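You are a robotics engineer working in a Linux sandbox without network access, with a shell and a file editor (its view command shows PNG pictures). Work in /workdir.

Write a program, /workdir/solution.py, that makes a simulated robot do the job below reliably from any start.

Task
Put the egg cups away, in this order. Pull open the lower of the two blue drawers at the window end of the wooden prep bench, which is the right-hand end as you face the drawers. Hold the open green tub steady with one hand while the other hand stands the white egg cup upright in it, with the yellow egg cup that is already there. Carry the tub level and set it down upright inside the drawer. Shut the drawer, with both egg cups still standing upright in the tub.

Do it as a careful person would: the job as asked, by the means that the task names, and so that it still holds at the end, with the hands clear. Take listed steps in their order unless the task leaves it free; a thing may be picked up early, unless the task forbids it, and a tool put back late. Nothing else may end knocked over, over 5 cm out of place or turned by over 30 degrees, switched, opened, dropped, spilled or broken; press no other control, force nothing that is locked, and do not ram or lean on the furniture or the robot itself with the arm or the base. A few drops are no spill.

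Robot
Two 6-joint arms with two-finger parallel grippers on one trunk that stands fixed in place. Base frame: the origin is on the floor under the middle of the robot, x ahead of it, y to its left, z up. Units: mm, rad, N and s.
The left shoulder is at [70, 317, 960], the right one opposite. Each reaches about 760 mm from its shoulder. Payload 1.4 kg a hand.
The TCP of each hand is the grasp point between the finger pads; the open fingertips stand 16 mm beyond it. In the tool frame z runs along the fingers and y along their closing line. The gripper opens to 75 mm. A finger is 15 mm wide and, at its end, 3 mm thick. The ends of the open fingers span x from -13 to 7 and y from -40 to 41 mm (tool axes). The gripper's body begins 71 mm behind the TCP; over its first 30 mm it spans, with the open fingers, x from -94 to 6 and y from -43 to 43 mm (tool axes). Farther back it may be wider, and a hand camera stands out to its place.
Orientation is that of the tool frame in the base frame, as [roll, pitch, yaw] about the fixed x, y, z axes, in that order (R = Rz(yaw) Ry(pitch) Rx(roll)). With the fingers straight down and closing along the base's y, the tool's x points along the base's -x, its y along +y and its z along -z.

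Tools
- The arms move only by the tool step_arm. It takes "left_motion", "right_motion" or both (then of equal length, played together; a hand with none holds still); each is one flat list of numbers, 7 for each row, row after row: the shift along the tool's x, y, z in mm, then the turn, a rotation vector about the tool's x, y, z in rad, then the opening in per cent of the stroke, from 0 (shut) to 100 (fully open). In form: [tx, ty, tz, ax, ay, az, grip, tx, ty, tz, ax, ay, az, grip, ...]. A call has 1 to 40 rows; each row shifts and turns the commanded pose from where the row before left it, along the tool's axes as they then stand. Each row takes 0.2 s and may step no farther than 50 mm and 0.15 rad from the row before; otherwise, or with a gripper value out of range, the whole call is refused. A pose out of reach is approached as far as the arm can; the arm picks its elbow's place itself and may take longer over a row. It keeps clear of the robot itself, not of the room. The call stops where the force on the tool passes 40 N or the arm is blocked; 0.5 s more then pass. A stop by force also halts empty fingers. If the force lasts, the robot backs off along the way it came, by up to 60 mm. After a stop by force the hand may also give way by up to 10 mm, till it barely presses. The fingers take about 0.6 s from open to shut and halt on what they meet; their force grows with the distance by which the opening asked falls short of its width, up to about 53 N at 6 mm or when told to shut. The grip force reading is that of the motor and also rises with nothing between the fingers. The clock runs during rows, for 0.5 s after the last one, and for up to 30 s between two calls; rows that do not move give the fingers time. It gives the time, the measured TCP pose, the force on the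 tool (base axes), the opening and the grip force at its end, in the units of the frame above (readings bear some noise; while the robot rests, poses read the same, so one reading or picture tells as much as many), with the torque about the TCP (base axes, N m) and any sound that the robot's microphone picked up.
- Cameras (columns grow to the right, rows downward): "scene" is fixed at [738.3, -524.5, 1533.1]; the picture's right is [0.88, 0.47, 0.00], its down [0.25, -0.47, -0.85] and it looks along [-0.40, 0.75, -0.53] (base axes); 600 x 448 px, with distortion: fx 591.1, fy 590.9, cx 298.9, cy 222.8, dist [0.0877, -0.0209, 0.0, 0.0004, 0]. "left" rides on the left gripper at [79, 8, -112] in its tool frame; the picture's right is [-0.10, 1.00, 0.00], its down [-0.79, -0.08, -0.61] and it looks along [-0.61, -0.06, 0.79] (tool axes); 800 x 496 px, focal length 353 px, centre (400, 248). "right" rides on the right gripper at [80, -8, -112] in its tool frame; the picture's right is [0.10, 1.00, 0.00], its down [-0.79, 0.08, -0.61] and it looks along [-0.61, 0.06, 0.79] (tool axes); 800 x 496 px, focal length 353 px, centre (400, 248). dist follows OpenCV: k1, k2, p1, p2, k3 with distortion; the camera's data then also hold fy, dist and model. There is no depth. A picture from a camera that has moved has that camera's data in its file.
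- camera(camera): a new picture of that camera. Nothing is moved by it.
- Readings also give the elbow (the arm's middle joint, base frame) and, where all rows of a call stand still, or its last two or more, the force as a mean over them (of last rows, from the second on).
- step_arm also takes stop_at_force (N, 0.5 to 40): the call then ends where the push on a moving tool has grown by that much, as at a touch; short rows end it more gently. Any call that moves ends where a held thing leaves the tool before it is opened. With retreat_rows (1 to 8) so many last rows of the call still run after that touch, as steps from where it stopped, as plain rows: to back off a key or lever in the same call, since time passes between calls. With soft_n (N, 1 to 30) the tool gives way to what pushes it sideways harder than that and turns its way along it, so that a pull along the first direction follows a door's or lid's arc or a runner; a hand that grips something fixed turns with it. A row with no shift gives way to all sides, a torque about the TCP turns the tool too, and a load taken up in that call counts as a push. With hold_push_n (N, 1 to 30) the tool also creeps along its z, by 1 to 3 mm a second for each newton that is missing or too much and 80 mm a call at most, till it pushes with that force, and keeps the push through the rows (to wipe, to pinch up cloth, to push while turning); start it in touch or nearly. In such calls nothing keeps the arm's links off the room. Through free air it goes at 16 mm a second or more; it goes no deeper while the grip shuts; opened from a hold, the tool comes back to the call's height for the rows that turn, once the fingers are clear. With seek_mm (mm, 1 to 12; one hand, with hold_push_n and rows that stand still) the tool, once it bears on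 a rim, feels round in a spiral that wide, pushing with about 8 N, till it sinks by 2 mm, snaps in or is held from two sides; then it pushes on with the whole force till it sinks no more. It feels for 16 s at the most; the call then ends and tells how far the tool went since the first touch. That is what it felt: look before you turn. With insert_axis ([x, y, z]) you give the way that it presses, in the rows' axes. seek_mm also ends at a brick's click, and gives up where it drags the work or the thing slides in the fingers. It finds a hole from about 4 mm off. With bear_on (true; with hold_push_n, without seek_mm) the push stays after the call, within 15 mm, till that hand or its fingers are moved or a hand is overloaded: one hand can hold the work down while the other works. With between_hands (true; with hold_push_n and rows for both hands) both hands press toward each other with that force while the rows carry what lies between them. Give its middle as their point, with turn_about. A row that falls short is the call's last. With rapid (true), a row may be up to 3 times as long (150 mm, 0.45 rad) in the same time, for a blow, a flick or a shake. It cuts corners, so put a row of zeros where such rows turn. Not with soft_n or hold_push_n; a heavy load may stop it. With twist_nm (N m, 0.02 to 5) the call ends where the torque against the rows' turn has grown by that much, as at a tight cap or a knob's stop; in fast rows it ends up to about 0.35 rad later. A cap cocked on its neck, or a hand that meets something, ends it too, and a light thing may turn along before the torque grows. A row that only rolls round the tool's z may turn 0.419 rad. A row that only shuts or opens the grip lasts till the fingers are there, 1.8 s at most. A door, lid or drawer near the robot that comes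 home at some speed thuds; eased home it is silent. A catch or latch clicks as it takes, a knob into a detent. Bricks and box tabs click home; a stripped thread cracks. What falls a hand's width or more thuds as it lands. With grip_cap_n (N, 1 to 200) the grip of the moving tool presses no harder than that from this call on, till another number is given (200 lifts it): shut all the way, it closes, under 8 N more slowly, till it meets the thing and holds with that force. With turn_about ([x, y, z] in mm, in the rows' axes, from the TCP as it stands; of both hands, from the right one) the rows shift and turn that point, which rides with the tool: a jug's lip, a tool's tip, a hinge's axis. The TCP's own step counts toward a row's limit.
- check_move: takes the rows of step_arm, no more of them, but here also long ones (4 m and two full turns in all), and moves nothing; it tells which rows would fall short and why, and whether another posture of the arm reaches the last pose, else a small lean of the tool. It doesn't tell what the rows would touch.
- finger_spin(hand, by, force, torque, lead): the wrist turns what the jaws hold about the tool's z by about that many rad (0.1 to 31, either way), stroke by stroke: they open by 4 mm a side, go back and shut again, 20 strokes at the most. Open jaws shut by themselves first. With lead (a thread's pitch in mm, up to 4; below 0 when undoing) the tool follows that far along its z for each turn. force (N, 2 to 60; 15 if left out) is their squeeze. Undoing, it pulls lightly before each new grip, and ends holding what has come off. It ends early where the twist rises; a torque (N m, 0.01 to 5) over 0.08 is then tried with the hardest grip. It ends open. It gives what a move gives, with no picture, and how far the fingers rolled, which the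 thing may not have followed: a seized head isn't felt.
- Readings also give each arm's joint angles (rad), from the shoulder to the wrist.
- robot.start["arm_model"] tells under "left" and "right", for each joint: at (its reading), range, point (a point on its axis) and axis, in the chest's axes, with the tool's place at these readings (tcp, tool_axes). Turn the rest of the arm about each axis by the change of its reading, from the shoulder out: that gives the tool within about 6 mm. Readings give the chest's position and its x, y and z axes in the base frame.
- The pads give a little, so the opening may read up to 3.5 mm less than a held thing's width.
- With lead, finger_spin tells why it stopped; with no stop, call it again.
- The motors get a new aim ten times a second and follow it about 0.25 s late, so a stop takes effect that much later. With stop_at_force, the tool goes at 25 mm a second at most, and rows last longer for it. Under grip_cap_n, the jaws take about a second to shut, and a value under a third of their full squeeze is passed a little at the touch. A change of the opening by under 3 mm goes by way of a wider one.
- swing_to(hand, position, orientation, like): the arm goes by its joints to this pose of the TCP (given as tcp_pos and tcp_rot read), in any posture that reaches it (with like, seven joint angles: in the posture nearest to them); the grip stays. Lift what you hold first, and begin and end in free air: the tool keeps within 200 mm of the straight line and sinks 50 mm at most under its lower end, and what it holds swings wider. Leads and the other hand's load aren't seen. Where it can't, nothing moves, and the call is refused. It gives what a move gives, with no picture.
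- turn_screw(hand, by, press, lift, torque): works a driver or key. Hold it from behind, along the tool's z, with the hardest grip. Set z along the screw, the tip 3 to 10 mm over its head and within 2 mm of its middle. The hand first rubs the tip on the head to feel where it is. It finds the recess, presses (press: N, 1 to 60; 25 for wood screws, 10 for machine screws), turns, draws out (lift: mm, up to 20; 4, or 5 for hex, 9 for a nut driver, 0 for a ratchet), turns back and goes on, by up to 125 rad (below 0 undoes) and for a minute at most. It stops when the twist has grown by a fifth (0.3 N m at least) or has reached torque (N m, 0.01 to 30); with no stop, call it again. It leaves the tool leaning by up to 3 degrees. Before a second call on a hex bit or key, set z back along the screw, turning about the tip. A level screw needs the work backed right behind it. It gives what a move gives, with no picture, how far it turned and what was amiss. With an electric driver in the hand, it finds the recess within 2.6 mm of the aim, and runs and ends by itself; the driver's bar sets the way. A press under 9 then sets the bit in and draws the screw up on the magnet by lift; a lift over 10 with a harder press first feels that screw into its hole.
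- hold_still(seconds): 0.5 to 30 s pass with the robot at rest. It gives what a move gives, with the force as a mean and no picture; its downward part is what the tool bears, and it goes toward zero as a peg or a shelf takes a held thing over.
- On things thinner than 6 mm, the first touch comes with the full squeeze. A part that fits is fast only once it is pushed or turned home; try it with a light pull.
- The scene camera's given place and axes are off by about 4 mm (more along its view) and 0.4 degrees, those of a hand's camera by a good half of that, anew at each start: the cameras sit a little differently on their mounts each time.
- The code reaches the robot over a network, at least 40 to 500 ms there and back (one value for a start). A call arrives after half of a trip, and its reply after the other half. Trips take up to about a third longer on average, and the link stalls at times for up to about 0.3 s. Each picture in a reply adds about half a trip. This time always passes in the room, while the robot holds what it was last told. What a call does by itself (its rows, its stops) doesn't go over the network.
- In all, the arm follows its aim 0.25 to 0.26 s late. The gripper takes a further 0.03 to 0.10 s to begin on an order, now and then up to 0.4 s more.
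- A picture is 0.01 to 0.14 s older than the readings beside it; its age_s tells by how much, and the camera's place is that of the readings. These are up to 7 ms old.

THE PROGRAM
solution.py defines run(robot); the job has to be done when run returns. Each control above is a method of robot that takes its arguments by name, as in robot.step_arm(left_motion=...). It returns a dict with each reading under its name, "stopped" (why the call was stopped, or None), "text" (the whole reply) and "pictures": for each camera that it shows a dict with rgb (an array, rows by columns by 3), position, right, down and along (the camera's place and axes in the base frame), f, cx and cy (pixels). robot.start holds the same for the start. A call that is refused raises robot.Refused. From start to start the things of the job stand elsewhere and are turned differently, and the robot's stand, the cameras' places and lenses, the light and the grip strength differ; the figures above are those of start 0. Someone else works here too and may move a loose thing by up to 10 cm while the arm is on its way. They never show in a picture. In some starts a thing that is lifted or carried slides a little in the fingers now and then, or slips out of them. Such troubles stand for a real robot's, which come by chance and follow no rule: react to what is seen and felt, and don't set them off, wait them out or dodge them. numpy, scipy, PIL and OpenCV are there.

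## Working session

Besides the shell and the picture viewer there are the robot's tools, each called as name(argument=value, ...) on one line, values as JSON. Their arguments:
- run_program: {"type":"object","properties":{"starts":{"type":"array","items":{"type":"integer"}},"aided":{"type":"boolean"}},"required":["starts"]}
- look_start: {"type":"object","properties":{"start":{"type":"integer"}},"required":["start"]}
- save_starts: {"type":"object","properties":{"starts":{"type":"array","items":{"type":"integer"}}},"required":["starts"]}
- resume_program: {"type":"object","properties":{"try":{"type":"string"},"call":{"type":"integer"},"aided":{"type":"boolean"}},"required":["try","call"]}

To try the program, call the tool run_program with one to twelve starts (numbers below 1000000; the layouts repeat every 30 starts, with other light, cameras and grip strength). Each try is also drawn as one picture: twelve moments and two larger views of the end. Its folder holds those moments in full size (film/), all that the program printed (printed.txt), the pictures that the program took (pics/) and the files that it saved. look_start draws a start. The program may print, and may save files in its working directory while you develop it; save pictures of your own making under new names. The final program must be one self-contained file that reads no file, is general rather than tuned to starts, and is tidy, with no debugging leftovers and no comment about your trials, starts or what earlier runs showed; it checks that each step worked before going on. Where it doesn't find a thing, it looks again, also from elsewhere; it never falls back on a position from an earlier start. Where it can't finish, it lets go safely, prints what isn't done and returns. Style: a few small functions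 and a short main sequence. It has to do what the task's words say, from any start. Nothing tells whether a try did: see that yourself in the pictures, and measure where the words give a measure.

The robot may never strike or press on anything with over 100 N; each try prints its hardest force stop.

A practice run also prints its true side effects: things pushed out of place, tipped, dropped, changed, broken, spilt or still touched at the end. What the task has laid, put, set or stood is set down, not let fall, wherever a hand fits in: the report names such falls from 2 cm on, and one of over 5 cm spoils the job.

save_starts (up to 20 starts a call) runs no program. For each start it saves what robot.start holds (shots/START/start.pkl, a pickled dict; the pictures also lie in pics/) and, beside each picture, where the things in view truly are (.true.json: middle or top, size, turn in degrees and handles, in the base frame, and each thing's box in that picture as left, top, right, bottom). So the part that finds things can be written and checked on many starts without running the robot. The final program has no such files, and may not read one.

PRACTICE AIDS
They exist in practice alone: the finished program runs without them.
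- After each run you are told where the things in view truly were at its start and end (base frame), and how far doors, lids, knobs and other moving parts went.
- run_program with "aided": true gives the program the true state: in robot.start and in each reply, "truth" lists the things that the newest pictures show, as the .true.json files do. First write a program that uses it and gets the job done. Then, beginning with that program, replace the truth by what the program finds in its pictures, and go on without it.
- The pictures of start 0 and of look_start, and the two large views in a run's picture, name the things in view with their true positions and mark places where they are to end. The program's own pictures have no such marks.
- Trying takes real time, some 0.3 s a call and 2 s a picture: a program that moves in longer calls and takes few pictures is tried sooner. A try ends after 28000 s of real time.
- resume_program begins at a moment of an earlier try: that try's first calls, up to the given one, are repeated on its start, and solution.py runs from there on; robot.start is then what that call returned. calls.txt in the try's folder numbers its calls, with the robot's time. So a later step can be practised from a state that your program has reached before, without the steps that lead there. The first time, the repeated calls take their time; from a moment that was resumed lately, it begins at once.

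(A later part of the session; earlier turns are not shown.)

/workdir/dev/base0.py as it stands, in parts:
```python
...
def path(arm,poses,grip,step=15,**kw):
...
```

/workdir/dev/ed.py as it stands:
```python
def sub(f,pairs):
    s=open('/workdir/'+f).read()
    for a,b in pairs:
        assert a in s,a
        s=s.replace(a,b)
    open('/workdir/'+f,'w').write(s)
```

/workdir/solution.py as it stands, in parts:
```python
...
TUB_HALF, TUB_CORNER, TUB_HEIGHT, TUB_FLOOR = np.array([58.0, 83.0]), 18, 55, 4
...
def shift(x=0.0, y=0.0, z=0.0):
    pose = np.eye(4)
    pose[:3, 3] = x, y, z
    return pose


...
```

```bash
cd /workdir && cat src/b_vision.py
```

```text
# ---------------------------------------------------------------- seeing
# A model gives, for an eye in the thing's frame, points on the thing's edges. Each comes with a second
# point further along the edge and with the change of colour from the edge's left to its right.

BLUER, GREENER = np.array([-2.0, 0, 2]), np.array([-3.0, 3, 0])
TO_WOOD = np.array([7.0, 0, -4])
MORE_RED, MORE_BLUE = np.array([4.0, 0, 0]), np.array([0, 0, 4.0])


def edge(start, end, change, count):
    points, way = np.linspace(start, end, count), np.subtract(end, start)
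    return np.stack([points, points + way / norm(way), [change] * count], 1)


def loop(half, corner, height):
    """Points round a level rectangle with round corners."""
    angles = np.linspace(0, 2 * np.pi, 48, endpoint=False) + np.pi / 48
    rays = np.stack([np.cos(angles), np.sin(angles)], 1)
    return np.insert(np.sign(rays) * (half - corner) + corner * rays, 2, height, axis=1)


def outline(points, eye, change, count):
    """The outline of a convex thing as the eye sees it, at even steps, with the outside on its right."""
    rays = (points - eye) / norm(points - eye, axis=1)[:, None]
    axis = rays.mean(0)
    right = np.cross(axis, [0, 0, 1])
    flat = rays @ np.transpose([right, np.cross(right, axis)]) / (rays @ axis)[:, None]
    order = ConvexHull(flat).vertices
    order = [*order, order[0]]
    marks = np.cumsum([0, *norm(np.diff(rays[order], axis=0), axis=1)])
    places = (np.arange(count)[:, None] + [0, 0.2]) * marks[-1] / count
    line = np.stack([np.interp(places, marks, column) for column in points[order].T], -1)
    return np.concatenate([line, np.tile(change, (count, 1, 1))], 1)


def near_side(edges, eye):
    """The edges of a level loop that are turned to the eye."""
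    return edges[np.sum(np.cross(edges[:, 1] - edges[:, 0], [0, 0, 1]) * (eye - edges[:, 0]), 1) > 0]


def bar_model(eye, y=0, z=LOWER_BAR, count=24):
    middle, half = np.array([0, y, z]), np.array([0, BAR_HALF, 0])
    side = np.cross(half, eye - middle)
    side *= BAR_RADIUS / norm(side)
    edges = []
    for way in (1, -1):
        edges.append(edge(middle + way * (side - half), middle + way * (side + half), BLUER, count))
        edges.append(edge(middle + way * (half + side / 2), middle + way * (half - side / 2), BLUER, count // 8))
    return np.vstack(edges)


def bench_model(eye):
    slab = SLAB_FRONT if eye[2] > SLAB_UNDERSIDE else FACE_X
    inner = FACE_X + (LEG_WIDTH if eye[1] > LEG_Y + LEG_WIDTH else 0)
    return np.vstack([
        edge([slab, 700, SLAB_UNDERSIDE], [slab, LEG_Y + 40, SLAB_UNDERSIDE], BLUER, 50),
        edge([FACE_X, -PANEL_HALF, PANEL_BOTTOM], [FACE_X, 700, PANEL_BOTTOM], BLUER, 50),
        edge([FACE_X, LEG_Y, 800], [FACE_X, LEG_Y, 150], BLUER, 36),
        edge([inner, LEG_Y + LEG_WIDTH, 150], [inner, LEG_Y + LEG_WIDTH, 480], BLUER, 12),
        *(bar_model(eye, y, z, 8 if y else 24) for y in (0, DRAWER_PITCH) for z in (LOWER_BAR, UPPER_BAR))])


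def panel_model(eye):
    return np.vstack([edge([x, -PANEL_HALF, PANEL_TOP], [x, PANEL_HALF, PANEL_TOP], change, 80)
                      for x, change in ((FACE_X, MORE_BLUE), (PANEL_BACK, MORE_RED))])


def tub_model(eye):
    shell = np.vstack([loop(TUB_HALF + 2, TUB_CORNER + 2, TUB_HEIGHT), loop(TUB_HALF - 3, 15, 2)])
    mouth = outline(loop(TUB_HALF, TUB_CORNER, TUB_HEIGHT), eye, MORE_RED, 70)
    return np.vstack([outline(shell, eye, -GREENER, 110), near_side(mouth, eye)])


def cup_model(eye, ground=TO_WOOD):
    bowl = outline(np.vstack([loop(radius, radius, z) for radius, z in CUP_BOWL]), eye, ground, 60)
    foot = outline(np.vstack([loop(CUP_FOOT, CUP_FOOT, z) for z in (0, 9)]), eye, ground, 24)
    mouth = outline(loop(CUP_MOUTH, CUP_MOUTH, CUP_HEIGHT - 0.5), eye, 0.6 * MORE_BLUE, 40)
    steep = eye[2] > 0.7 * norm(eye[:2])
    return np.vstack([bowl[bowl[:, 0, 2] > 12], foot[foot[:, 0, 2] < (-1 if steep else 4)], near_side(mouth, eye)])


def cup_in_tub_model(eye):
    rim = outline(loop(CUP_RADIUS, CUP_RADIUS, CUP_HEIGHT - 1), eye, -MORE_RED, 44)
    return np.vstack([rim, near_side(outline(loop(CUP_MOUTH, CUP_MOUTH, CUP_HEIGHT - 0.5), eye, 0.6 * MORE_RED, 50), eye)])


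class View:
    """A picture without distortion and without the gripper, and the geometry of its camera."""

    def __init__(self, picture, arm=None):
        lens = np.array([[picture["f"], 0, picture["cx"]], [0, picture.get("fy", picture["f"]), picture["cy"]], [0, 0, 1.0]])
        correction = arm.pose @ inv(arm.reading) if arm else np.eye(4)
        self.focus, self.eye = picture["f"], apply(correction, picture["position"])
        self.matrix = lens @ [picture["right"], picture["down"], picture["along"]] @ correction[:3, :3].T
        rgb = cv2.undistort(picture["rgb"].astype(np.float32), lens, np.float64(picture.get("dist", [0] * 5)))
        self.log = np.log(cv2.GaussianBlur(rgb, (0, 0), 0.6) + 15)
        for way in (1, -1) if arm else ():
            finger = [[x, way * (arm.width / 2 + y), z] for x, y, z in FINGER]
            for part in finger, PALM:
                outline = cv2.convexHull(np.int32(self.project(apply(arm.pose, part))))
                cv2.fillConvexPoly(self.log, outline, [np.nan] * 3)

    def project(self, points):
        rays = (points - self.eye) @ self.matrix.T
        return rays[..., :2] / np.maximum(rays[..., 2:], 1)

    def across(self, poses, edges):
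        """The pixels of the edges' points at the poses, and the directions to the edges' right, as complex numbers."""
        cameras = np.float32(self.matrix @ (shift(*-self.eye) @ poses)[:, :3])
        points = np.float32(np.insert(edges[:, :2], 3, 1, axis=2)).transpose(1, 2, 0)
        here, ahead = ((rays[:, 0] + 1j * rays[:, 1]) / np.maximum(rays[:, 2], 1) for rays in cameras @ points[:, None])
        return here, 1j * (ahead - here) / (abs(ahead - here) + 1e-9)

    def colours(self, pixels):
        """The logarithms of red, green and blue at the pixels; nan where hidden."""
        return cv2.remap(self.log, np.float32(pixels.real), np.float32(pixels.imag), cv2.INTER_LINEAR, borderValue=[np.nan] * 3)

    def contrast(self, pixels, step, edges):
        """How much the colour changes across the pixels as it should at the edges."""
        return np.einsum("knc,nc->kn", self.colours(pixels + step) - self.colours(pixels - step), np.float32(edges[:, 2]))


def varied(guess, pivot, changes):
    """The guess changed by x, y, z, a turn about itself, and two tilts about the pivot."""
    changes = np.atleast_2d(changes)
    turns = Rotation.from_rotvec(changes[:, 3:4] * [0, 0, 1], degrees=True)
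    tilts = Rotation.from_rotvec(changes[:, [4, 5, 5]] * [1, 1, 0], degrees=True)
    poses = np.tile(guess, (len(changes), 1, 1))
    poses[:, :3, :3] = (tilts * turns).as_matrix() @ guess[:3, :3]
    poses[:, :3, 3] = pivot + tilts.apply(guess[:3, 3] + changes[:, :3] - pivot)
    return poses


def fit(view, model, guess, spread, grain, pivot=None):
    """Search round the guess, from the grain in mm down to pixels, then snap the model to the edges.

    Gives the pose as seen, that pose without tilt and change of height, and the share of edges that match."""
    random, spread, best = np.random.default_rng(0), np.array(spread, float), np.zeros((1, 6))

    def posed(changes):
        return varied(guess, view.eye if pivot is None else pivot, changes * spread)

    def drawn(change, edges):
        """The edges' pixels and normals, and how far each of the six changes moves them across."""
        pixels, normals = view.across(posed(change + 0.02 * np.eye(7, 6, -1)), edges)
        return pixels[0], normals[0], ((pixels[1:] - pixels[0]) * normals[0].conj()).real / 0.02

    for stage, blur in enumerate([1, 0.7, 0.5, 0.4, 0.3, 0.22, 0.16, 0.1]):
        eye = apply(inv(posed(best[0])[0]), view.eye)
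        edges = model(eye)
        scale = view.focus / norm(edges[:, 0].mean(0) - eye)
        width = float(max(grain * blur * scale, 1.2))
        pixels, _, slopes = drawn(best[0], edges)
        slopes = slopes[:, ~np.isnan(view.colours(pixels[None])[0, :, 0])] / (0.4 * width)
        scatter = inv(slopes @ slopes.T / max(slopes.shape[1], 1) + 1.5 * np.eye(6)) if stage else np.eye(6)
        steps = random.multivariate_normal(np.zeros(6), scatter, 900 if stage else 6000)
        trials = np.vstack([best, random.choice(best, len(steps)) + steps])
        pixels, normals = view.across(posed(trials), edges)
        scores = np.nan_to_num(np.tanh(view.contrast(pixels, width * normals, edges))).mean(1)
        best = trials[np.argsort(0.004 * np.sum(trials ** 2, 1) - scores)[:30]]

    change = best[0]
    for reach in np.array([4, 2, 1, 1]) * np.clip(width / 3, 0.7, 2.5) + 0.5:
        edges, steps = model(apply(inv(posed(change)[0]), view.eye)), np.linspace(-reach, reach, 21)
        pixels, normals, slopes = drawn(change, edges)
        profiles = view.contrast(pixels + steps[:, None] * normals, max(1, 0.6 * scale) * normals, edges)
        shown, profiles = ~np.isnan(profiles).any(0), np.nan_to_num(profiles)
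        weights = np.clip(profiles - 0.7 * profiles.max(0), 0, None) + 1e-9
        misses, sure = steps @ weights / weights.sum(0), shown & (profiles.max(0) > 0.25)
        for _ in range(3):
            trust = sure / (1 + (3 * misses / reach) ** 2)
            step = inv(slopes * trust @ slopes.T + 2 * np.eye(6)) @ (slopes * trust @ misses - 2 * change)
            change, misses = change + step, misses - step @ slopes
    matches = np.sum(sure & (abs(misses) < max(1.5, 1.2 * scale))) / max(shown.sum(), 0.35 * len(edges))
    return (*posed(change * [[1] * 6, [1, 1, 0, 1, 0, 0]]), matches)


def cup_spots(view, bench):
    """The places on the bench that look most like a white cup's mouth: a grey hollow, darker than all round it."""
    places = apply(bench, np.mgrid[15:330:3, BENCH_END:600:3, :1].reshape(3, -1).T + [0, 0, BENCH_TOP + CUP_HEIGHT])
    ring = Rotation.from_rotvec(np.outer(range(0, 360, 30), [0, 0, 1]), degrees=True).apply([1, 0, 0])
    inside, rim, around = (view.colours(view.project(places[:, None] + radius * ring) @ [1, 1j]) for radius in (11, 27, 40))
    grey = np.ptp(inside, axis=2).max(1) < 0.33
    wood = np.mean((around @ BLUER < -0.3) | (around[..., 0] > 5.5), 1)
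    depth = np.sort(np.nan_to_num(np.minimum(rim, around)[..., 0] - inside[..., 0].mean(1, keepdims=True)), 1)[:, 1:4].mean(1)
    scores = grey * wood * np.minimum(depth, 0.8)
    while scores.max() > 0.13:
        place = places[scores.argmax()]
        print("spot", place, scores.max())
        scores[norm(places - place, axis=1) < 2 * CUP_RADIUS] = 0
        yield shift(*place) @ shift(z=-CUP_HEIGHT)
```

```bash
cd /workdir && cat src/c_steps.py
```

```text
# ---------------------------------------------------------------- handling

PULL, PULL_NEEDED, TUB_FLARE, CUP_PINCH = 395, 275, 4.5, 32
YELLOW_PLACE, WHITE_PLACE = shift(0, -25, TUB_FLOOR), shift(0, 41, TUB_FLOOR)
HANDOVER, MEETING = upright([450, 40, 905], 5), upright([450, 0, 815], 40)


def vantage(arm, point, away, heading=None, pitches=range(58, 31, -3)):
    """A pose from which the hand's camera sees the point clear of the fingers, from about so far away."""
    heading = bearing(arm.hand, point) if heading is None else heading
    return arm.choose([tool(point, heading, pitch) @ shift(0.34 * far - 79, -8 * arm.side, 112 - 0.94 * far)
                       for far in range(away, away + 260, 25) for pitch in pitches])


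def clear_of(bench, pose, gap):
    """The pose, drawn back if need be to the gap's distance from the bench's front."""
    return shift(*min(0, -gap - (inv(bench) @ pose)[0, 3]) * bench[:3, 0]) @ pose


def take_up(arm, thing, force, widths):
    """Shut the jaws on a thing that stands at the given pose."""
    load = inv(arm.pose) @ thing
    check(widths[0] < arm.grip(0, force) < widths[1], f"the {arm.hand} hand has missed its grip")
    arm.load, arm.rest = load, thing


def carry(arm, *poses, speed=90, within=6):
    """Take the held thing through the poses."""
    arm.go(*[pose @ inv(arm.load) for pose in poses], speed=speed, within=within)
    check(arm.width > 1, f"what the {arm.hand} hand held has slipped out")


def set_down(arm, place, margin):
    """Lower the held thing, from the margin on in steps, till the hand no longer follows. Let go and rise clear."""
    step = place[:3, :3] @ [-2, 0, -6]
    carry(arm, shift(z=50) @ place, shift(*-step * margin / 6) @ place, speed=55, within=margin / 4)
    sag = shift(*(arm.command - arm.reading)[:3, 3])
    for _ in range(int(0.3 * margin)):
        arm.drive([shift(*step) @ arm.command], 30)
        if (sag @ arm.reading - arm.command)[2, 3] > 7:
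            break
    arm.drive([sag @ arm.reading], 30)
    print("down", (inv(place) @ arm.pose @ arm.load)[:3, 3])
    arm.grip(max(24, arm.width + 9))
    arm.load = None
    arm.move(shift(z=50) @ arm.pose @ shift(z=-10), speed=55)


def free(arm):
    """Set down what the hand holds, and bring the hand home."""
    if arm.load is not None and arm.width > 1:
        held = arm.pose @ arm.load
        carry(arm, *[shift(z=BENCH_TOP + 45 - pose[2, 3]) @ pose for pose in (held, arm.rest)])
        set_down(arm, arm.rest, 24)
    elif arm.opening == 0:
        arm.grip(30 if arm.width < 20 else STROKE)
    arm.load = None
    arm.go(shift(z=max(0, 1000 - arm.pose[2, 3])) @ arm.pose @ shift(z=-20), arm.home, within=15)


# ---------------------------------------------------------------- the drawer

def find_bench(arms):
    for turn in 0, 20, -20:
        for arm in arms:
            arm.go(shift(z=0 if turn else 110) @ arm.pose, shift(x=abs(turn)) @ arm.home @ spin([0, 0, turn]), within=15)
        fits = [fit(arm.look(), bench_model, upright([520, 80, 0], 15), [70, 220, 7, 22, 2.5, 2.5], 40) for arm in arms]
        (_, first, _), (_, second, _) = fits
        if min(matches for *_, matches in fits) > 0.6 and distance(first, second) < 110:
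            bench = blend(first, second, 0.5)
            for arm, (seen, *_) in zip(arms, fits):
                arm.calibrate(seen, bench)
            return bench
    raise Trouble("the bench's drawers were not found")


def with_rise(grip):
    return [shift(x=0.15 * rise, z=rise) @ grip for rise in (0, 50, 100)]


class Drawer:
    """The lower drawer at the bench's right-hand end, worked by the nearer arm."""

    def __init__(self, arms, bench):
        self.arm = min(arms, key=lambda arm: norm(bench[:3, 3] - shoulder(arm.hand)))
        self.bench, self.pulled, self.bar_limit, self.errors, self.lost = bench, 0, PULL, self.arm.errors, False

    def grip_at(self, point, pitches):
        grips = [self.bench @ tool(point, 0, pitch, 90 * self.arm.side) for pitch in pitches]
        return self.arm.choose(grips, with_rise, spare=32)

    def bar(self, pulled):
        return self.grip_at([-pulled, 0, LOWER_BAR], range(42, int(np.clip(43 + pulled / 3, 43, 95)), 2))

    def panel(self, pulled):
        return self.grip_at([(FACE_X + BOX_FRONT) / 2 - pulled, -45, BOX_TOP + 2], range(86, 97, 2))

    def route(self, grip):
        """The way down to a grip: from the front while the drawer is nearly shut, else from above."""
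        if self.pulled < 150:
            return self.bench @ tool([-170, 0, 900], 0, 65, 63 * self.arm.side), grip @ shift(z=-120)
        return shift(x=50, z=270) @ grip, with_rise(grip)[-1]

    def sight(self):
        """Correct the arm's poses by the look of the bench's front, and see how far the handle is out."""
        view = self.arm.look()
        seen, _, matches = fit(view, bench_model, self.bench, [14, 14, 8, 3, 3, 3], 14)
        check(matches > 0.45, "the bench's front is not where it should be")
        self.arm.calibrate(seen, self.bench)
        self.errors = self.arm.errors
        if self.lost:
            bar, _, matches = fit(view, bar_model, seen @ shift(-self.pulled), [30, 30, 0.5, 0.3, 0.1, 0.1], 6)
            check(matches > 0.5, "the drawer's handle was not found")
            self.pulled, self.lost = -(inv(seen) @ bar)[0, 3], False
            print("handle out", self.pulled)

    def measure(self):
        """See how far the drawer's front is out."""
        seen, _, matches = fit(self.arm.look(), panel_model, self.bench @ shift(-self.pulled), [30, 30, 5, 1, 1.5, 1.5], 12)
        check(matches > 0.35, "the drawer's front was not found")
        print("front", self.pulled, FACE_X - apply(inv(self.bench) @ seen, [FACE_X, 0, PANEL_TOP])[0])
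        self.pulled, self.lost = FACE_X - apply(inv(self.bench) @ seen, [FACE_X, 0, PANEL_TOP])[0], False

    def take_hold(self, hold):
        arm = self.arm
        arm.errors, arm.opening = self.errors, 38 if hold == self.bar else 62
        arm.move(*self.route(hold(self.pulled)))
        if self.pulled < 150:
            self.sight()
        else:
            self.measure()
        grip = hold(self.pulled)
        arm.go(grip @ shift(z=-45), speed=80)
        if self.pulled < 150:
            self.sight()
        self.lost = True
        check(arm.go(grip, speed=60) and 6 < arm.grip(0) < 36, "the hand missed the drawer")

    def slide(self, hold, goal, speed):
        """Take hold, slide the drawer towards the goal as far as the arm reaches, let go and draw back."""
        arm = self.arm
        try:
            self.take_hold(hold)
            start, path = arm.pose, [hold(pulled) for pulled in np.linspace(self.pulled, goal, 28)[1:]]
            path = itertools.takewhile(lambda pose: arm.spare(*with_rise(pose)) > 4, path)
            arm.press(*path, speed=speed, until=None if goal else hold(-35))
            self.pulled -= (arm.pose - start)[:3, 3] @ self.bench[:3, 0]
            print("pulled", self.pulled, arm.width)
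            check(arm.width > 6, "the drawer slipped from the fingers")
            self.lost = self.pulled < 150
        finally:
            arm.grip(37 if hold == self.bar else 56)
            high, near = self.route(arm.pose)
            arm.move(near)
            if self.pulled < 150:
                self.sight()
            arm.move(high)
        check(goal or self.pulled < 7, "the drawer is still ajar")

    def open(self):
        retry(self.slide, self.bar, PULL, 80)
        self.bar_limit = self.pulled
        if self.pulled < PULL - 70:
            retry(self.slide, self.panel, PULL, 60)
        self.arm.go(self.arm.home, within=15)
        check(self.pulled > PULL_NEEDED, "the drawer is not open far enough")

    def shut(self):
        if self.pulled > self.bar_limit + 10:
            retry(self.slide, self.panel, self.bar_limit - 30, 55)
        retry(self.slide, self.bar, 0, 55)
        self.arm.go(self.arm.home, within=15)

    def place_for_tub(self, arm):
        """Where the tub goes: with room for the hand in front of it and behind it, and in the arm's reach."""
        backs = np.linspace((self.pulled - 196) / 2, max(self.pulled - 240, 48), 6)
        return arm.choose([self.bench @ shift(-back, -25, BOX_FLOOR) for back in backs], lambda tub: [wall_grip(arm, tub, 38)])


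# ---------------------------------------------------------------- the tub

def wall_grip(arm, tub, pitch):
    """A pinch on the end wall at the arm's side, as deep as the pitch of the fingers allows."""
    wall = shift(0, (TUB_HALF[1] - 1) * arm.side, np.interp(pitch, (36, 44), (38, 28)))
    return tub @ wall @ spin([-TUB_FLARE * arm.side, 0, 0]) @ tool([0, 0, 0], 0, pitch)


def see_tub(view, guess, spread, grain):
    seen, level, matches = fit(view, tub_model, guess, spread, grain)
    check(matches > 0.6, "the tub is not where it should be")
    return seen, level


def find_tub(robot, arm, bench):
    guess, spread = bench @ shift(120, 0, BENCH_TOP), [80, 110, 3, 12, 0.5, 0.5]
    _, tub, matches = fit(View(robot.camera(camera="scene")["pictures"]["scene"]), tub_model, guess, spread, 14)
    if matches > 0.6:
        return tub
    arm.go(vantage(arm, guess[:3, 3], 420), within=15)
    view = arm.look()
    arm.go(arm.home, within=15)
    return see_tub(view, guess, spread, 14)[1]


def pinch_tub(arm, tub, stow, held=False):
    """Look at the tub from near by, and pinch the end wall on the arm's side."""
    arm.opening = 30
    arm.go(vantage(arm, apply(tub, [0, 55 * arm.side, 40]), 250, heading_of(tub)), within=10)
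    seen, level = see_tub(arm.look(), tub, [40, 40, 8, 8, 3, 3], 16)
    tub = tub if held else level
    arm.calibrate(seen, tub)
    pitch = arm.choose(range(50, 35, -2), lambda p: [wall_grip(arm, pose, p) for pose in (shift(z=35) @ tub, *stow)])
    grip = wall_grip(arm, tub, pitch)
    arm.go(shift(z=44) @ grip @ shift(z=-25))
    arm.calibrate(see_tub(arm.look(), tub, [7, 7, 6, 2.5, 2, 2], 9)[0], tub)
    arm.go(shift(z=8) @ grip @ shift(z=-25), grip, speed=50, within=3)
    take_up(arm, tub, 200, (1, 6))
    print("pitch", pitch, "width", arm.width)


def follow_tub(arm):
    """See how far the tub has slid down in the fingers, and allow for that."""
    held = arm.pose @ arm.load
    seen, _, matches = fit(arm.look(), tub_model, held, [6, 6, 12, 1.5, 0.5, 0.5], 12, arm.pose[:3, 3])
    slid = (held - seen)[2, 3] if matches > 0.45 else 0
    print("slid", slid)
    if slid > 6:
        arm.load = arm.load @ shift(z=-slid)
    return slid


def fetch_tub(robot, left, right, bench, stow):
    """Bring the tub, in the right hand, to where both hands reach it. The left hands it over if need be."""
    tub = find_tub(robot, left, bench)
    arm = max((right, left), key=lambda arm: min(0, arm.spare(wall_grip(arm, tub, 36))))
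    pinch_tub(arm, tub, [stow] if arm is right else [])
    lifted = shift(z=25) @ arm.rest
    carry(arm, lifted)
    check(follow_tub(arm) < 9, "the tub has slid in the fingers")
    if arm is left:
        carry(left, lifted @ shift(x=-150), HANDOVER)
        follow_tub(left)
        pinch_tub(right, left.pose @ left.load, [stow], held=True)
        left.grip(30)
        left.load, right.rest, lifted = None, stow, right.pose @ right.load
        left.move(shift(z=8) @ left.pose @ shift(z=-30), shift(z=55) @ left.pose @ shift(z=-70), speed=70)
        left.go(left.home, within=15)
    meeting = clear_of(bench, MEETING, 120)
    carry(right, lifted @ shift(x=-60), shift(z=HANDOVER[2, 3] - MEETING[2, 3]) @ meeting, meeting)


def check_cups(arm, tub, **how):
    """Look into the tub, from further off if need be, for two cups that stand upright."""
    for away in 260, 330:
        arm.go(vantage(arm, apply(tub, [0, 0, 40]), away, **how), within=10)
        view = arm.look()
        seen = fit(view, tub_model, tub, [18, 18, 12, 4, 3, 3], 14)[0]
        fits = [fit(view, cup_in_tub_model, seen @ place, [12, 12, 1, 1, 0.01, 0.01], 7) for place in (YELLOW_PLACE, WHITE_PLACE)]
        print("cups", [[(inv(seen) @ cup)[:3, 3], matches] for cup, _, matches in fits])
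        if min(matches for *_, matches in fits) > 0.65 and distance(fits[0][0], fits[1][0]) > 1.5 * CUP_RADIUS:
            return
    raise Trouble("two upright egg cups are not seen in the tub")


def stow_tub(arm, stow, bench):
    clear = clear_of(bench, stow, 95)
    carry(arm, clear @ shift(-15, 0, MEETING[2, 3] - BOX_FLOOR), clear @ shift(z=110), stow @ shift(z=50), within=15)
    follow_tub(arm)
    set_down(arm, stow, 30)
    arm.move(shift(z=50) @ clear @ inv(stow) @ arm.pose, speed=70)
    check_cups(arm, stow, heading=heading_of(stow), pitches=range(73, 31, -3))
    arm.go(shift(z=120) @ arm.pose, arm.home, within=15)


# ---------------------------------------------------------------- the white cup

def find_cup(arm, bench):
    for place in (110, 240), (110, 60), (110, 420), (240, 200), (130, -100):
        arm.go(vantage(arm, apply(bench, [*place, BENCH_TOP + CUP_HEIGHT]), 350, pitches=range(58, 45, -3)), within=15)
        view = arm.look()
        for spot in itertools.islice(cup_spots(view, bench), 4):
            _, cup, matches = fit(view, cup_model, spot, [12, 12, 5, 1, 1, 1], 6)
            if matches > 0.6:
                return cup
    raise Trouble("the white egg cup was not found")


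def cup_grip(arm, cup):
    """A grip across the cup's bowl. For a far cup it is flatter, and nearer to the fingertips."""
    point = apply(cup, [0, 0, CUP_PINCH])
    grips = [tool(point, bearing(arm.hand, point), pitch) @ shift(z=4 * min(pitch - 36, 0)) for pitch in range(50, 29, -1)]
    return arm.choose(grips, lambda grip: [grip, shift(z=25) @ grip], spare=14)


def fetch_cup(arm, bench):
    arm.opening = STROKE
    cup = find_cup(arm, bench)
    for near in False, True:
        arm.go(shift(z=12) @ cup_grip(arm, cup) @ shift(z=-35) if near else
               vantage(arm, apply(cup, [0, 0, CUP_HEIGHT]), 210, pitches=range(58, 45, -3)), within=8)
        spread = 6 if near else 14
        seen, cup, matches = fit(arm.look(), cup_model, cup, [spread, spread, 5, 1, 1, 1], 3 + spread / 4)
        check(matches > 0.6, "the white egg cup is not where it was")
        arm.calibrate(seen, cup)
    grip = cup_grip(arm, cup)
    check(arm.spare(grip) > -5, "the white egg cup is out of reach")
    print("spare", arm.spare(grip), np.degrees(np.arcsin(-grip[2, 2])))
    arm.go(shift(z=12) @ grip @ shift(z=-35), grip, speed=50, within=2.5)
    take_up(arm, upright(cup[:3, 3], bearing(arm.hand, cup[:3, 3])), 25, (42, 58))
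    if distance(grip, cup @ shift(z=CUP_PINCH)) > 10:
        arm.rest = shift(*-min(70, (inv(bench) @ cup)[0, 3] - 45) * bench[:3, 0]) @ arm.rest
        raise Trouble("the far egg cup is held by the fingertips alone, and is set down nearer")


def stand_cup(left, right, bench):
    """The left hand stands the white cup in the tub, which the right holds still."""
    follow_tub(right)
    tub, left.opening = right.pose @ right.load, STROKE
    left.go(vantage(left, apply(tub, [0, 30, 40]), 230), within=10)
    left.calibrate(see_tub(left.look(), tub, [22, 22, 14, 4, 3, 3], 18)[0], tub)
    errors = left.errors
    fetch_cup(left, bench)
    left.errors = errors
    place = tub @ WHITE_PLACE @ spin([0, 0, bearing("left", tub[:3, 3]) - heading_of(tub)])
    carry(left, shift(z=28) @ left.pose @ left.load, shift(z=95) @ place, shift(z=70) @ place, within=12)
    left.calibrate(see_tub(left.look(), tub, [12, 12, 10, 3, 2.5, 2.5], 12)[0], tub)
    set_down(left, place, 12)
    check_cups(left, tub)
    left.go(left.home, within=15)


# ---------------------------------------------------------------- the job

def run(robot):
    arms = left, right = Arm(robot, "left"), Arm(robot, "right")
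    undone = ["opening the drawer", "standing the egg cup in the tub", "stowing the tub", "shutting the drawer"]
    try:
        bench = find_bench(arms)
        drawer = Drawer(arms, bench)
        drawer.open()
        undone.pop(0)
        stow = drawer.place_for_tub(right)
        retry(fetch_tub, robot, left, right, bench, stow, freeing=(right, left))
        retry(stand_cup, left, right, bench, freeing=[left])
        undone.pop(0)
        if drawer.arm is right:
            right.errors = drawer.errors[0], right.errors[1]
        stow_tub(right, stow, bench)
        undone.pop(0)
        drawer.shut()
    except (Trouble, robot.Refused) as trouble:
        print(f"Stopped: {trouble}. Not done: {', '.join(undone)}.")
        for arm in arms:
            free(arm)
```

```bash
cd /workdir && cat dev/ed.py && cat dev/mk.sh && cat dev/sum.py && python - <<'E'
import sys; sys.path.insert(0,'dev')
from ed import sub
sub('src/c_steps.py',[("shift(0, -25, TUB_FLOOR), shift(0, 41, TUB_FLOOR)","shift(5, -25, TUB_FLOOR), shift(-3, 45, TUB_FLOOR)")])
E
sh dev/mk.sh && wc solution.py
```

```text
def sub(f,pairs):
    s=open('/workdir/'+f).read()
    for a,b in pairs:
        assert a in s,a
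        s=s.replace(a,b)
    open('/workdir/'+f,'w').write(s)
#!/bin/sh
cd /workdir; cat src/a_core.py src/b_vision.py src/c_steps.py > solution.py
[ "$1" = final ] || cat dev/hook.py >> solution.py
python -c "import ast;ast.parse(open('solution.py').read())"
import sys,glob,re
# compact summary of runs
for d in sorted(glob.glob('/workdir/runs/'+sys.argv[1])):
    try: T=open(d+'/trace.txt').read().split('\n')
    except FileNotFoundError: continue
    o=[]; ev=[]
    for l in T:
        if m:=re.match(r'\s+fit (\w+)_model q (\S+)',l): o.append(m[1][0]+('y' if 'in_tub' in m[1] else '')+m[2][2:].replace('00','++') if m[2][0]=='1' else m[1][0]+('y' if 'in_tub' in m[1] else '')+m[2][2:])
        elif l.startswith('>> pulled'): o.append('P'+l.split()[2].split('.')[0])
        elif l.startswith('>> spot'): o.append('s'+l.split()[-1][2:])
        elif l.startswith('>> pitch'): o.append('p'+l.split()[2])
        elif l.startswith('>> cups'): o.append(re.sub(r'\s+',' ',re.sub(r'\.\d*','',' '.join(re.findall(r'\[[^]]*\]',l)))))
        elif l.startswith('>> front'): o.append('F%+.0f'%(float(l.split()[3])-float(l.split()[2])))
        elif l.startswith('>> down'): o.append('D%+.0f'%float(l.rstrip(']').split()[-1]))
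        elif l.startswith('>> slid'): o.append('S'+l.split()[2].split('.')[0])
        elif l.startswith('>> handle'): o.append('H'+l.split()[3])
        elif l.startswith('>> spare'): o.append('p'+l.split()[3][:2])
        elif l.startswith(('>> Try','>> Not','>> Stop')): o.append('<<'+l[3:]+'>>')
        n=l.split()[0] if l.strip() else ''
        if 'leant' in l: ev.append(n+' '+re.search(r'the (\w+ \w+) leant on something, up to (\d+)',l).expand(r'\1 leant \2'))
        if 'out of reach' in l: ev.append(n+' short:'+l.split()[3].split('<')[-2 if '<' in l.split()[3] else 0]+':'+re.search(r'\(row \d+: ([^;]*)',l)[1][-22:])
        if 'stopped in' in l and 'as was asked' not in l: ev.append(n+' STOP '+l.split()[3])
        if m:=re.search(r'heard: (\w+)',l):
            ev.append(n+' '+m[1])
    tl=[max(map(int,re.findall(r'lau\[[^]]*\] t(\d+)',l))) for l in T if 'lau[' in l]; tc=[max(map(int,re.findall(r'egg\[[^]]*\] t(\d+)',l))) for l in T if 'egg[' in l]
    print(d.split('/')[-1],' '.join(o),'| tilt',max(tl,default=-1),max(tc,default=-1),'|','; '.join(ev[:8]))
  808  4822 39230 solution.py
```

run_program(starts=[47,57,52,36,49,65,53,38], aided=true)

```text
start 47: the program ran to its end; ended at 264 s after 107 calls; force stops 0; side effects: none; picture: runs/016_start47/film.png
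truly, at the start (base frame, mm): fourth lower bench drawer from the left middle [712.0, -51.0, 619.0], slid to 0.0 (shut 0.0, open 405.0); egg cup middle [531.0, 168.0, 898.0], turned 76.0 degrees; laundry pod tub middle [570.0, -30.0, 907.0], turned 90.0 degrees; pod tub top [570.0, -30.0, 884.0], turned 90.0 degrees; egg cup middle [585.0, -55.0, 902.0], turned 90.0 degrees; third upper bench drawer from the left middle [713.0, 383.0, 754.0], slid to 0.0 (shut 0.0, open 405.0); egg middle [805.0, 217.0, 913.0], turned -84.0 degrees; third lower bench drawer from the left middle [712.0, 383.0, 619.0], slid to -0.0 (shut 0.0, open 405.0); fourth upper bench drawer from the left middle [713.0, -51.0, 754.0], slid to 0.0 (shut 0.0, open 405.0); egg middle [805.0, 147.0, 913.0], turned -82.0 degrees
truly, at the end (base frame, mm): fourth lower bench drawer from the left middle [712.0, -51.0, 619.0], slid to -0.0 (shut 0.0, open 405.0); egg cup middle [749.0, -20.0, 620.0], turned 5.0 degrees; laundry pod tub middle [753.0, -67.0, 625.0], turned 90.0 degrees
truly, parts that move: fourth lower bench drawer from the left slides from 0 (shut) to 405 (open) mm: 0 at the start, 0 to 308.7 on the way, -0 at the end; third upper bench drawer from the left slides from 0 (shut) to 405 (open) mm: 0 at the start, 0 to 0 on the way, 0 at the end; third lower bench drawer from the left slides from 0 (shut) to 405 (open) mm: -0 at the start, -0 to -0 on the way, -0 at the end; fourth upper bench drawer from the left slides from 0 (shut) to 405 (open) mm: 0 at the start, 0 to 0 on the way, 0 at the end

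start 57: the program ran to its end; ended at 248 s after 110 calls; force stops 0; side effects: none; picture: runs/016_start57/film.png
truly, at the start (base frame, mm): fourth lower bench drawer from the left middle [712.0, -101.0, 619.0], slid to 0.0 (shut 0.0, open 405.0); egg cup middle [545.0, 137.0, 898.0], turned 119.0 degrees; laundry pod tub middle [570.0, -80.0, 907.0], turned 90.0 degrees; egg cup middle [585.0, -105.0, 902.0], turned 90.0 degrees; third upper bench drawer from the left middle [713.0, 333.0, 754.0], slid to 0.0 (shut 0.0, open 405.0); fourth upper bench drawer from the left middle [713.0, -101.0, 754.0], slid to 0.0 (shut 0.0, open 405.0); third lower bench drawer from the left middle [712.0, 333.0, 619.0], slid to -0.0 (shut 0.0, open 405.0); egg middle [805.0, 167.0, 913.0], turned -84.0 degrees; orange half middle [842.0, 308.0, 911.0], turned 90.0 degrees
truly, at the end (base frame, mm): fourth lower bench drawer from the left middle [712.0, -101.0, 619.0], slid to 0.0 (shut 0.0, open 405.0); egg cup middle [744.0, -80.0, 620.0], turned 56.0 degrees; laundry pod tub middle [743.0, -122.0, 625.0], turned 90.0 degrees
truly, parts that move: fourth lower bench drawer from the left slides from 0 (shut) to 405 (open) mm: 0 at the start, 0 to 301.3 on the way, 0 at the end; third upper bench drawer from the left slides from 0 (shut) to 405 (open) mm: 0 at the start, 0 to 0 on the way, 0 at the end; fourth upper bench drawer from the left slides from 0 (shut) to 405 (open) mm: 0 at the start, 0 to 0 on the way, 0 at the end; third lower bench drawer from the left slides from 0 (shut) to 405 (open) mm: -0 at the start, -0 to -0 on the way, -0 at the end

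start 52: the program ran to its end; ended at 244 s after 96 calls; force stops 0; side effects: none; picture: runs/016_start52/film.png
truly, at the start (base frame, mm): fourth lower bench drawer from the left middle [712.0, -51.0, 619.0], slid to 0.0 (shut 0.0, open 405.0); egg cup middle [678.0, 206.0, 898.0], turned -90.0 degrees; laundry pod tub middle [570.0, -30.0, 907.0], turned 90.0 degrees; pod tub top [570.0, -30.0, 884.0], turned 90.0 degrees; egg cup middle [585.0, -55.0, 902.0], turned 90.0 degrees; third upper bench drawer from the left middle [713.0, 383.0, 754.0], slid to 0.0 (shut 0.0, open 405.0); egg middle [805.0, 217.0, 913.0], turned -84.0 degrees; third lower bench drawer from the left middle [712.0, 383.0, 619.0], slid to -0.0 (shut 0.0, open 405.0); fourth upper bench drawer from the left middle [713.0, -51.0, 754.0], slid to 0.0 (shut 0.0, open 405.0); egg middle [805.0, 147.0, 913.0], turned -82.0 degrees
truly, at the end (base frame, mm): fourth lower bench drawer from the left middle [417.0, -51.0, 619.0], slid to 295.3 (shut 0.0, open 405.0); egg cup middle [678.0, 206.0, 898.0], turned -90.0 degrees; laundry pod tub middle [576.0, -28.0, 907.0], turned 90.0 degrees; pod tub top [576.0, -28.0, 884.0], turned 90.0 degrees; fourth lower bench drawer from the left top [473.0, -51.0, 598.0], turned -90.0 degrees; egg cup middle [591.0, -54.0, 902.0], turned 90.0 degrees
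truly, parts that move: fourth lower bench drawer from the left slides from 0 (shut) to 405 (open) mm: 0 at the start, 0 to 295.3 on the way, 295.3 at the end; third upper bench drawer from the left slides from 0 (shut) to 405 (open) mm: 0 at the start, 0 to 0 on the way, 0 at the end; third lower bench drawer from the left slides from 0 (shut) to 405 (open) mm: -0 at the start, -0 to -0 on the way, -0 at the end; fourth upper bench drawer from the left slides from 0 (shut) to 405 (open) mm: 0 at the start, 0 to 0 on the way, 0 at the end
Trying again: the white egg cup is not where it was
Trying again: the white egg cup is not where it was
Trying again: the white egg cup is not where it was
Trying again: the white egg cup is not where it was
Stopped: the white egg cup is not where it was. Not done: standing the egg cup in the tub, stowing the tub, shutting the drawer.

start 36: the program ran to its end; ended at 267 s after 107 calls; force stops 0; side effects: none; picture: runs/016_start36/film.png
truly, at the start (base frame, mm): fourth lower bench drawer from the left middle [762.0, -101.0, 619.0], slid to 0.0 (shut 0.0, open 405.0); egg cup middle [681.0, 197.0, 898.0], turned 164.0 degrees; laundry pod tub middle [620.0, -80.0, 907.0], turned 90.0 degrees; pod tub top [620.0, -80.0, 884.0], turned 90.0 degrees; egg cup middle [635.0, -105.0, 902.0], turned 90.0 degrees; third upper bench drawer from the left middle [763.0, 333.0, 754.0], slid to 0.0 (shut 0.0, open 405.0); fourth upper bench drawer from the left middle [763.0, -101.0, 754.0], slid to 0.0 (shut 0.0, open 405.0)
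truly, at the end (base frame, mm): fourth lower bench drawer from the left middle [762.0, -101.0, 619.0], slid to -0.0 (shut 0.0, open 405.0); egg cup middle [811.0, -76.0, 620.0], turned 98.0 degrees; laundry pod tub middle [814.0, -115.0, 625.0], turned 88.0 degrees
truly, parts that move: fourth lower bench drawer from the left slides from 0 (shut) to 405 (open) mm: 0 at the start, 0 to 342.3 on the way, -0 at the end; third upper bench drawer from the left slides from 0 (shut) to 405 (open) mm: 0 at the start, 0 to 0 on the way, 0 at the end; fourth upper bench drawer from the left slides from 0 (shut) to 405 (open) mm: 0 at the start, 0 to 0 on the way, 0 at the end

start 49: the program ran to its end; ended at 278 s after 113 calls; force stops 0; side effects: none; picture: runs/016_start49/film.png
truly, at the start (base frame, mm): fourth lower bench drawer from the left middle [762.0, -51.0, 619.0], slid to 0.0 (shut 0.0, open 405.0); egg cup middle [742.0, 108.0, 898.0], turned 15.0 degrees; laundry pod tub middle [620.0, -30.0, 907.0], turned 90.0 degrees; pod tub top [620.0, -30.0, 884.0], turned 90.0 degrees; egg cup middle [635.0, -55.0, 902.0], turned 90.0 degrees; third upper bench drawer from the left middle [763.0, 383.0, 754.0], slid to 0.0 (shut 0.0, open 405.0)
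truly, at the end (base frame, mm): fourth lower bench drawer from the left middle [409.0, -51.0, 619.0], slid to 352.8 (shut 0.0, open 405.0); egg cup middle [785.0, 98.0, 898.0], turned 1.0 degrees; laundry pod tub middle [626.0, -35.0, 907.0], turned 90.0 degrees; pod tub top [626.0, -35.0, 884.0], turned 90.0 degrees; fourth lower bench drawer from the left top [465.0, -51.0, 598.0], turned -90.0 degrees
truly, parts that move: fourth lower bench drawer from the left slides from 0 (shut) to 405 (open) mm: 0 at the start, 0 to 352.8 on the way, 352.8 at the end; third upper bench drawer from the left slides from 0 (shut) to 405 (open) mm: 0 at the start, 0 to 0 on the way, 0 at the end; fourth upper bench drawer from the left slides from 0 (shut) to 405 (open) mm: 0 at the start, 0 to 0 on the way, 0 at the end
Trying again: the left hand has missed its grip
Trying again: the left hand has missed its grip
Trying again: the white egg cup is out of reach
Trying again: the white egg cup is out of reach
Stopped: the white egg cup is out of reach. Not done: standing the egg cup in the tub, stowing the tub, shutting the drawer.

start 65: the program ran to its end; ended at 295 s after 127 calls; force stops 0; side effects: none; picture: runs/016_start65/film.png
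truly, at the start (base frame, mm): fourth lower bench drawer from the left middle [610.0, 467.0, 619.0], slid to 0.0 (shut 0.0, open 405.0); egg cup middle [447.0, 564.0, 898.0], turned 121.0 degrees; laundry pod tub middle [495.0, 382.0, 907.0], turned 135.0 degrees; third upper bench drawer from the left middle [304.0, 775.0, 754.0], slid to 0.0 (shut 0.0, open 405.0); egg middle [486.0, 723.0, 913.0], turned -39.0 degrees; third lower bench drawer from the left middle [303.0, 774.0, 619.0], slid to -0.0 (shut 0.0, open 405.0); orange half middle [413.0, 849.0, 911.0], turned 135.0 degrees; egg middle [536.0, 673.0, 913.0], turned -37.0 degrees; egg cup middle [523.0, 375.0, 902.0], turned 135.0 degrees; orange half middle [344.0, 917.0, 911.0], turned 135.0 degrees; egg middle [525.0, 761.0, 913.0], turned -30.0 degrees; egg tray middle [552.0, 735.0, 888.0], turned 135.0 degrees; small board middle [403.0, 912.0, 887.0], turned 135.0 degrees; juice glass middle [247.0, 984.0, 928.0], turned 135.0 degrees
truly, at the end (base frame, mm): fourth lower bench drawer from the left middle [609.0, 467.0, 619.0], slid to 1.2 (shut 0.0, open 405.0); water measure middle [604.0, 612.0, 918.0], turned 135.0 degrees; egg middle [536.0, 673.0, 913.0], turned -37.0 degrees; fourth upper bench drawer from the left middle [611.0, 468.0, 754.0], slid to 0.0 (shut 0.0, open 405.0); egg middle [486.0, 723.0, 913.0], turned -39.0 degrees
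truly, parts that move: fourth lower bench drawer from the left slides from 0 (shut) to 405 (open) mm: 0 at the start, 0 to 367.3 on the way, 1.2 at the end; third upper bench drawer from the left slides from 0 (shut) to 405 (open) mm: 0 at the start, 0 to 0 on the way, 0 at the end; third lower bench drawer from the left slides from 0 (shut) to 405 (open) mm: -0 at the start, -0 to -0 on the way, -0 at the end; fourth upper bench drawer from the left slides from 0 (shut) to 405 (open) mm: 0 at the start, 0 to 0 on the way, 0 at the end

start 53: the program ran to its end; ended at 231 s after 104 calls; force stops 0; side effects: none; picture: runs/016_start53/film.png
truly, at the start (base frame, mm): fourth lower bench drawer from the left middle [762.0, -101.0, 619.0], slid to 0.0 (shut 0.0, open 405.0); egg cup middle [607.0, 181.0, 898.0], turned 85.0 degrees; laundry pod tub middle [620.0, -80.0, 907.0], turned 90.0 degrees; pod tub top [620.0, -80.0, 884.0], turned 90.0 degrees; egg cup middle [635.0, -105.0, 902.0], turned 90.0 degrees; third upper bench drawer from the left middle [763.0, 333.0, 754.0], slid to 0.0 (shut 0.0, open 405.0); fourth upper bench drawer from the left middle [763.0, -101.0, 754.0], slid to 0.0 (shut 0.0, open 405.0)
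truly, at the end (base frame, mm): fourth lower bench drawer from the left middle [762.0, -101.0, 619.0], slid to 0.3 (shut 0.0, open 405.0); egg cup middle [818.0, -73.0, 620.0], turned 23.0 degrees; laundry pod tub middle [820.0, -114.0, 625.0], turned 86.0 degrees
truly, parts that move: fourth lower bench drawer from the left slides from 0 (shut) to 405 (open) mm: 0 at the start, 0 to 335.5 on the way, 0.3 at the end; third upper bench drawer from the left slides from 0 (shut) to 405 (open) mm: 0 at the start, 0 to 0 on the way, 0 at the end; fourth upper bench drawer from the left slides from 0 (shut) to 405 (open) mm: 0 at the start, 0 to 0 on the way, 0 at the end

start 38: the program ran to its end; ended at 224 s after 109 calls; force stops 0; side effects: none; picture: runs/016_start38/film.png
truly, at the start (base frame, mm): fourth lower bench drawer from the left middle [812.0, -51.0, 619.0], slid to 0.0 (shut 0.0, open 405.0); egg cup middle [687.0, 271.0, 898.0], turned -125.0 degrees; laundry pod tub middle [670.0, -30.0, 907.0], turned 90.0 degrees; pod tub top [670.0, -30.0, 884.0], turned 90.0 degrees; egg cup middle [685.0, -55.0, 902.0], turned 90.0 degrees; third upper bench drawer from the left middle [813.0, 383.0, 754.0], slid to 0.0 (shut 0.0, open 405.0)
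truly, at the end (base frame, mm): fourth lower bench drawer from the left middle [489.0, -51.0, 619.0], slid to 323.0 (shut 0.0, open 405.0); egg cup middle [687.0, 271.0, 898.0], turned -125.0 degrees; laundry pod tub middle [677.0, -30.0, 907.0], turned 90.0 degrees; pod tub top [677.0, -30.0, 884.0], turned 90.0 degrees; fourth lower bench drawer from the left top [545.0, -51.0, 598.0], turned -90.0 degrees
truly, parts that move: fourth lower bench drawer from the left slides from 0 (shut) to 405 (open) mm: 0 at the start, 0 to 323 on the way, 323 at the end; third upper bench drawer from the left slides from 0 (shut) to 405 (open) mm: 0 at the start, 0 to 0 on the way, 0 at the end; fourth upper bench drawer from the left slides from 0 (shut) to 405 (open) mm: 0 at the start, 0 to 0 on the way, 0 at the end
Trying again: the white egg cup was not found
Trying again: the white egg cup was not found
Trying again: the white egg cup is not where it was
Trying again: the white egg cup was not found
Stopped: the white egg cup was not found. Not done: standing the egg cup in the tub, stowing the tub, shutting the drawer.
```

```bash
cd /workdir && python dev/sum.py '016*'; cat dev/logm.py; cat dev/hook.py
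```

```text
016_start36 b85 b82 b85 b78 P287 p99 F+1 P347 t99 t++ t++ p50 t95 S2 t93 S2 t90 s72 c75 c70 c71 p44 t81 D+1 t90 cy93 cy94 [ 16 -25 4] [-5 39 4] t61 S18 D+0 t99 cy++ cy++ [ 15 -25 4] [-5 38 4] p++ F+1 P287 p68 F-1 P1 b86 b93 H2.09 | tilt 3 3 | #101 click
016_start38 b95 b95 b89 b78 P327 t++ t99 t++ p40 t62 S-1 t61 S-1 t89 s71 c49 s14 c21 s69 c56 s17 c27 s15 c24 s25 c17 <<Trying again: the white egg cup was not found>> t60 S0 t87 s71 c38 s15 c28 s14 c45 s68 c48 s23 c15 <<Trying again: the white egg cup was not found>> t60 S1 t87 s70 c34 s18 c29 s68 c63 c38 <<Trying again: the white egg cup is not where it was>> t61 S1 t90 s67 c33 s18 c33 s68 c52 s25 c15 <<Trying again: the white egg cup was not found>> t59 S2 t89 s68 c32 s16 c30 s70 c39 s28 c47 s24 c14 <<Stopped: the white egg cup was not found. Not done: standing the egg cup in the tub, stowing the tub, shutting the drawer.>> D+10 | tilt 2 2 | 
016_start47 b90 b91 b91 b76 P238 p97 F+2 P313 t++ t++ t99 p50 t96 S-0 t86 S-1 t89 s80 c94 c88 c91 p50 t82 D-1 t87 cy96 cy97 [ 15 -25 4] [-4 47 4] t95 S-0 D-1 t98 cy++ cy++ [ 14 -26 4] [-5 46 4] p98 F+3 P242 p62 F-5 P-7 b93 b95 H0.10 | tilt 2 2 | #101 click
import sys; sys.path[:0]=['/workdir/dev']
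from data import *
# usage: logm.py cols scale run:idx,idx|tagword ...
cols,sc=int(sys.argv[1]),float(sys.argv[2]); ims=[]
for a in sys.argv[3:]:
    run,_,ids=a.partition(':')
    for d,n,X in logs(run):
        for i,x in enumerate(X):
            if ids and not any(str(i)==k if k.isdigit() else (int(k.split('-')[0])<=i<=int(k.split('-')[1])) if k[0].isdigit() else k in x[0] for k in ids.split(',')): continue
            v=view(x); im=x[2]['rgb'].copy() if x[1]!='scene' else v.rgb; t=''
            for f in x[3].get('fits',[]):
                t+=' %.2f'%f[4][2]
                for p in v.project(f[5]): cv2.circle(im,np.int32(np.clip(p,-9,900)*8),10,(255,0,0),-1,cv2.LINE_AA,3)
            ims.append(label(cv2.resize(im[:400],None,fx=sc,fy=sc,interpolation=cv2.INTER_AREA),'%d %s%s'%(n,x[0][:14],t)))
mont(ims,cols)

# ---- development wrapper
import pickle as _pk, sys as _sys, builtins as _b
_LOG=[]; _run=run; _TR=[]; _print=_b.print; _fit=fit
np.set_printoptions(precision=1,suppress=True,linewidth=200)
def _fmt(a): return ' '.join('%.2f'%x if isinstance(x,(float,np.floating)) else _fmt(x) if isinstance(x,list) else str(x) for x in a)
def print(*a):
    _TR.append('>> '+_fmt(a))
    if _sys._getframe(1).f_code.co_name in('run','retry'): _print(_fmt(a))
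def fit(view,model,guess,spread,grain,*a,**k):
    r=_fit(view,model,guess,spread,grain,*a,**k); name=getattr(model,'__name__','?')
    _LOG[-1][3].setdefault('fits',[]).append((name,guess,list(spread),grain,r,apply(r[0],model(apply(inv(r[0]),view.eye))[:,0])))
    _TR.append('   fit %s q %.2f seen %s head %.1f lean %.1f d %s'%(name,r[2],r[0][:3,3],heading_of(r[0]),lean_of(r[0]),(r[0]-guess)[:3,3]))
    return r
class _Spy:
    def __init__(s,r): s.r=r; s.start=r.start; s.Refused=r.Refused; s.last=r.start; s.truth=r.start.get('truth'); s.n=0
    def __getattr__(s,name):
        f=getattr(s.r,name)
        def g(**kw):
            fr=_sys._getframe(1); st=[]
            while fr and fr.f_code.co_name!='run': st.append(fr.f_code.co_name); fr=fr.f_back
            r=f(**kw); s.truth=r.get('truth',s.truth); s.n+=1
            arm=_sys._getframe(1).f_locals.get('self')
            if name=='camera':
                corr=arm.pose@inv(arm.reading) if isinstance(arm,Arm) else np.eye(4)
                _LOG.append(('%d:%s'%(len(_LOG),'<'.join(st[1:3])),kw['camera'],r['pictures'][kw['camera']],dict(truth=s.truth,corr=corr,last={k:v for k,v in s.last.items() if k not in('pictures','left','right','scene','truth')})))
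                tr=' '.join('%s%s t%s y%s'%(t['name'][:3],[round(c) for c in t['centre']],t.get('tilt'),t.get('yaw')) for t in r.get('truth') or [] if t['name'] in('egg cup','laundry pod tub'))
                _TR.append('  #%d [pic %d %s] %s'%(s.n,len(_LOG)-1,kw['camera'],tr))
            elif name!='check_move':
                s.last=r; h='left' if 'left_motion' in kw else 'right'; lag=''
                if isinstance(arm,Arm): lag=str(np.round(np.array(r[h+'_tcp_pos'])-arm.command[:3,3],1))
                extra=[l for l in r['text'].split('\n') if not l.startswith(('left_','right_','clock','chest','left joints','right joints'))]
                _TR.append(_fmt(['  #%d %.1f %s %s'%(s.n,r['clock'],h[0],'<'.join([x for x in st[1:] if x not in('move',)][:3])),np.array(r[h+'_tcp_pos']).round().astype(int),'lag',lag,'w',str(r[h+'_gripper_width']),r['stopped'] or '',*extra]))
            return r
        return g
def run(robot):
    try: _run(_Spy(robot))
    finally:
        for x in _LOG:
            x[2]['rgb']=cv2.imencode('.png',x[2]['rgb'])[1]
        _pk.dump(_LOG,open('log.pkl','wb')); open('trace.txt','w').write('\n'.join(_TR)+'\n')Traceback (most recent call last):
  File "/workdir/dev/sum.py", line 21, in <module>
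    if 'out of reach' in l: ev.append(n+' short:'+l.split()[3].split('<')[-2 if '<' in l.split()[3] else 0]+':'+re.search(r'\(row \d+: ([^;]*)',l)[1][-22:])
                                                                                                                ~~~~~~~~~~~~~~~~~~~~~~~~~~~~~~~~~~^^^
TypeError: 'NoneType' object is not subscriptable
```

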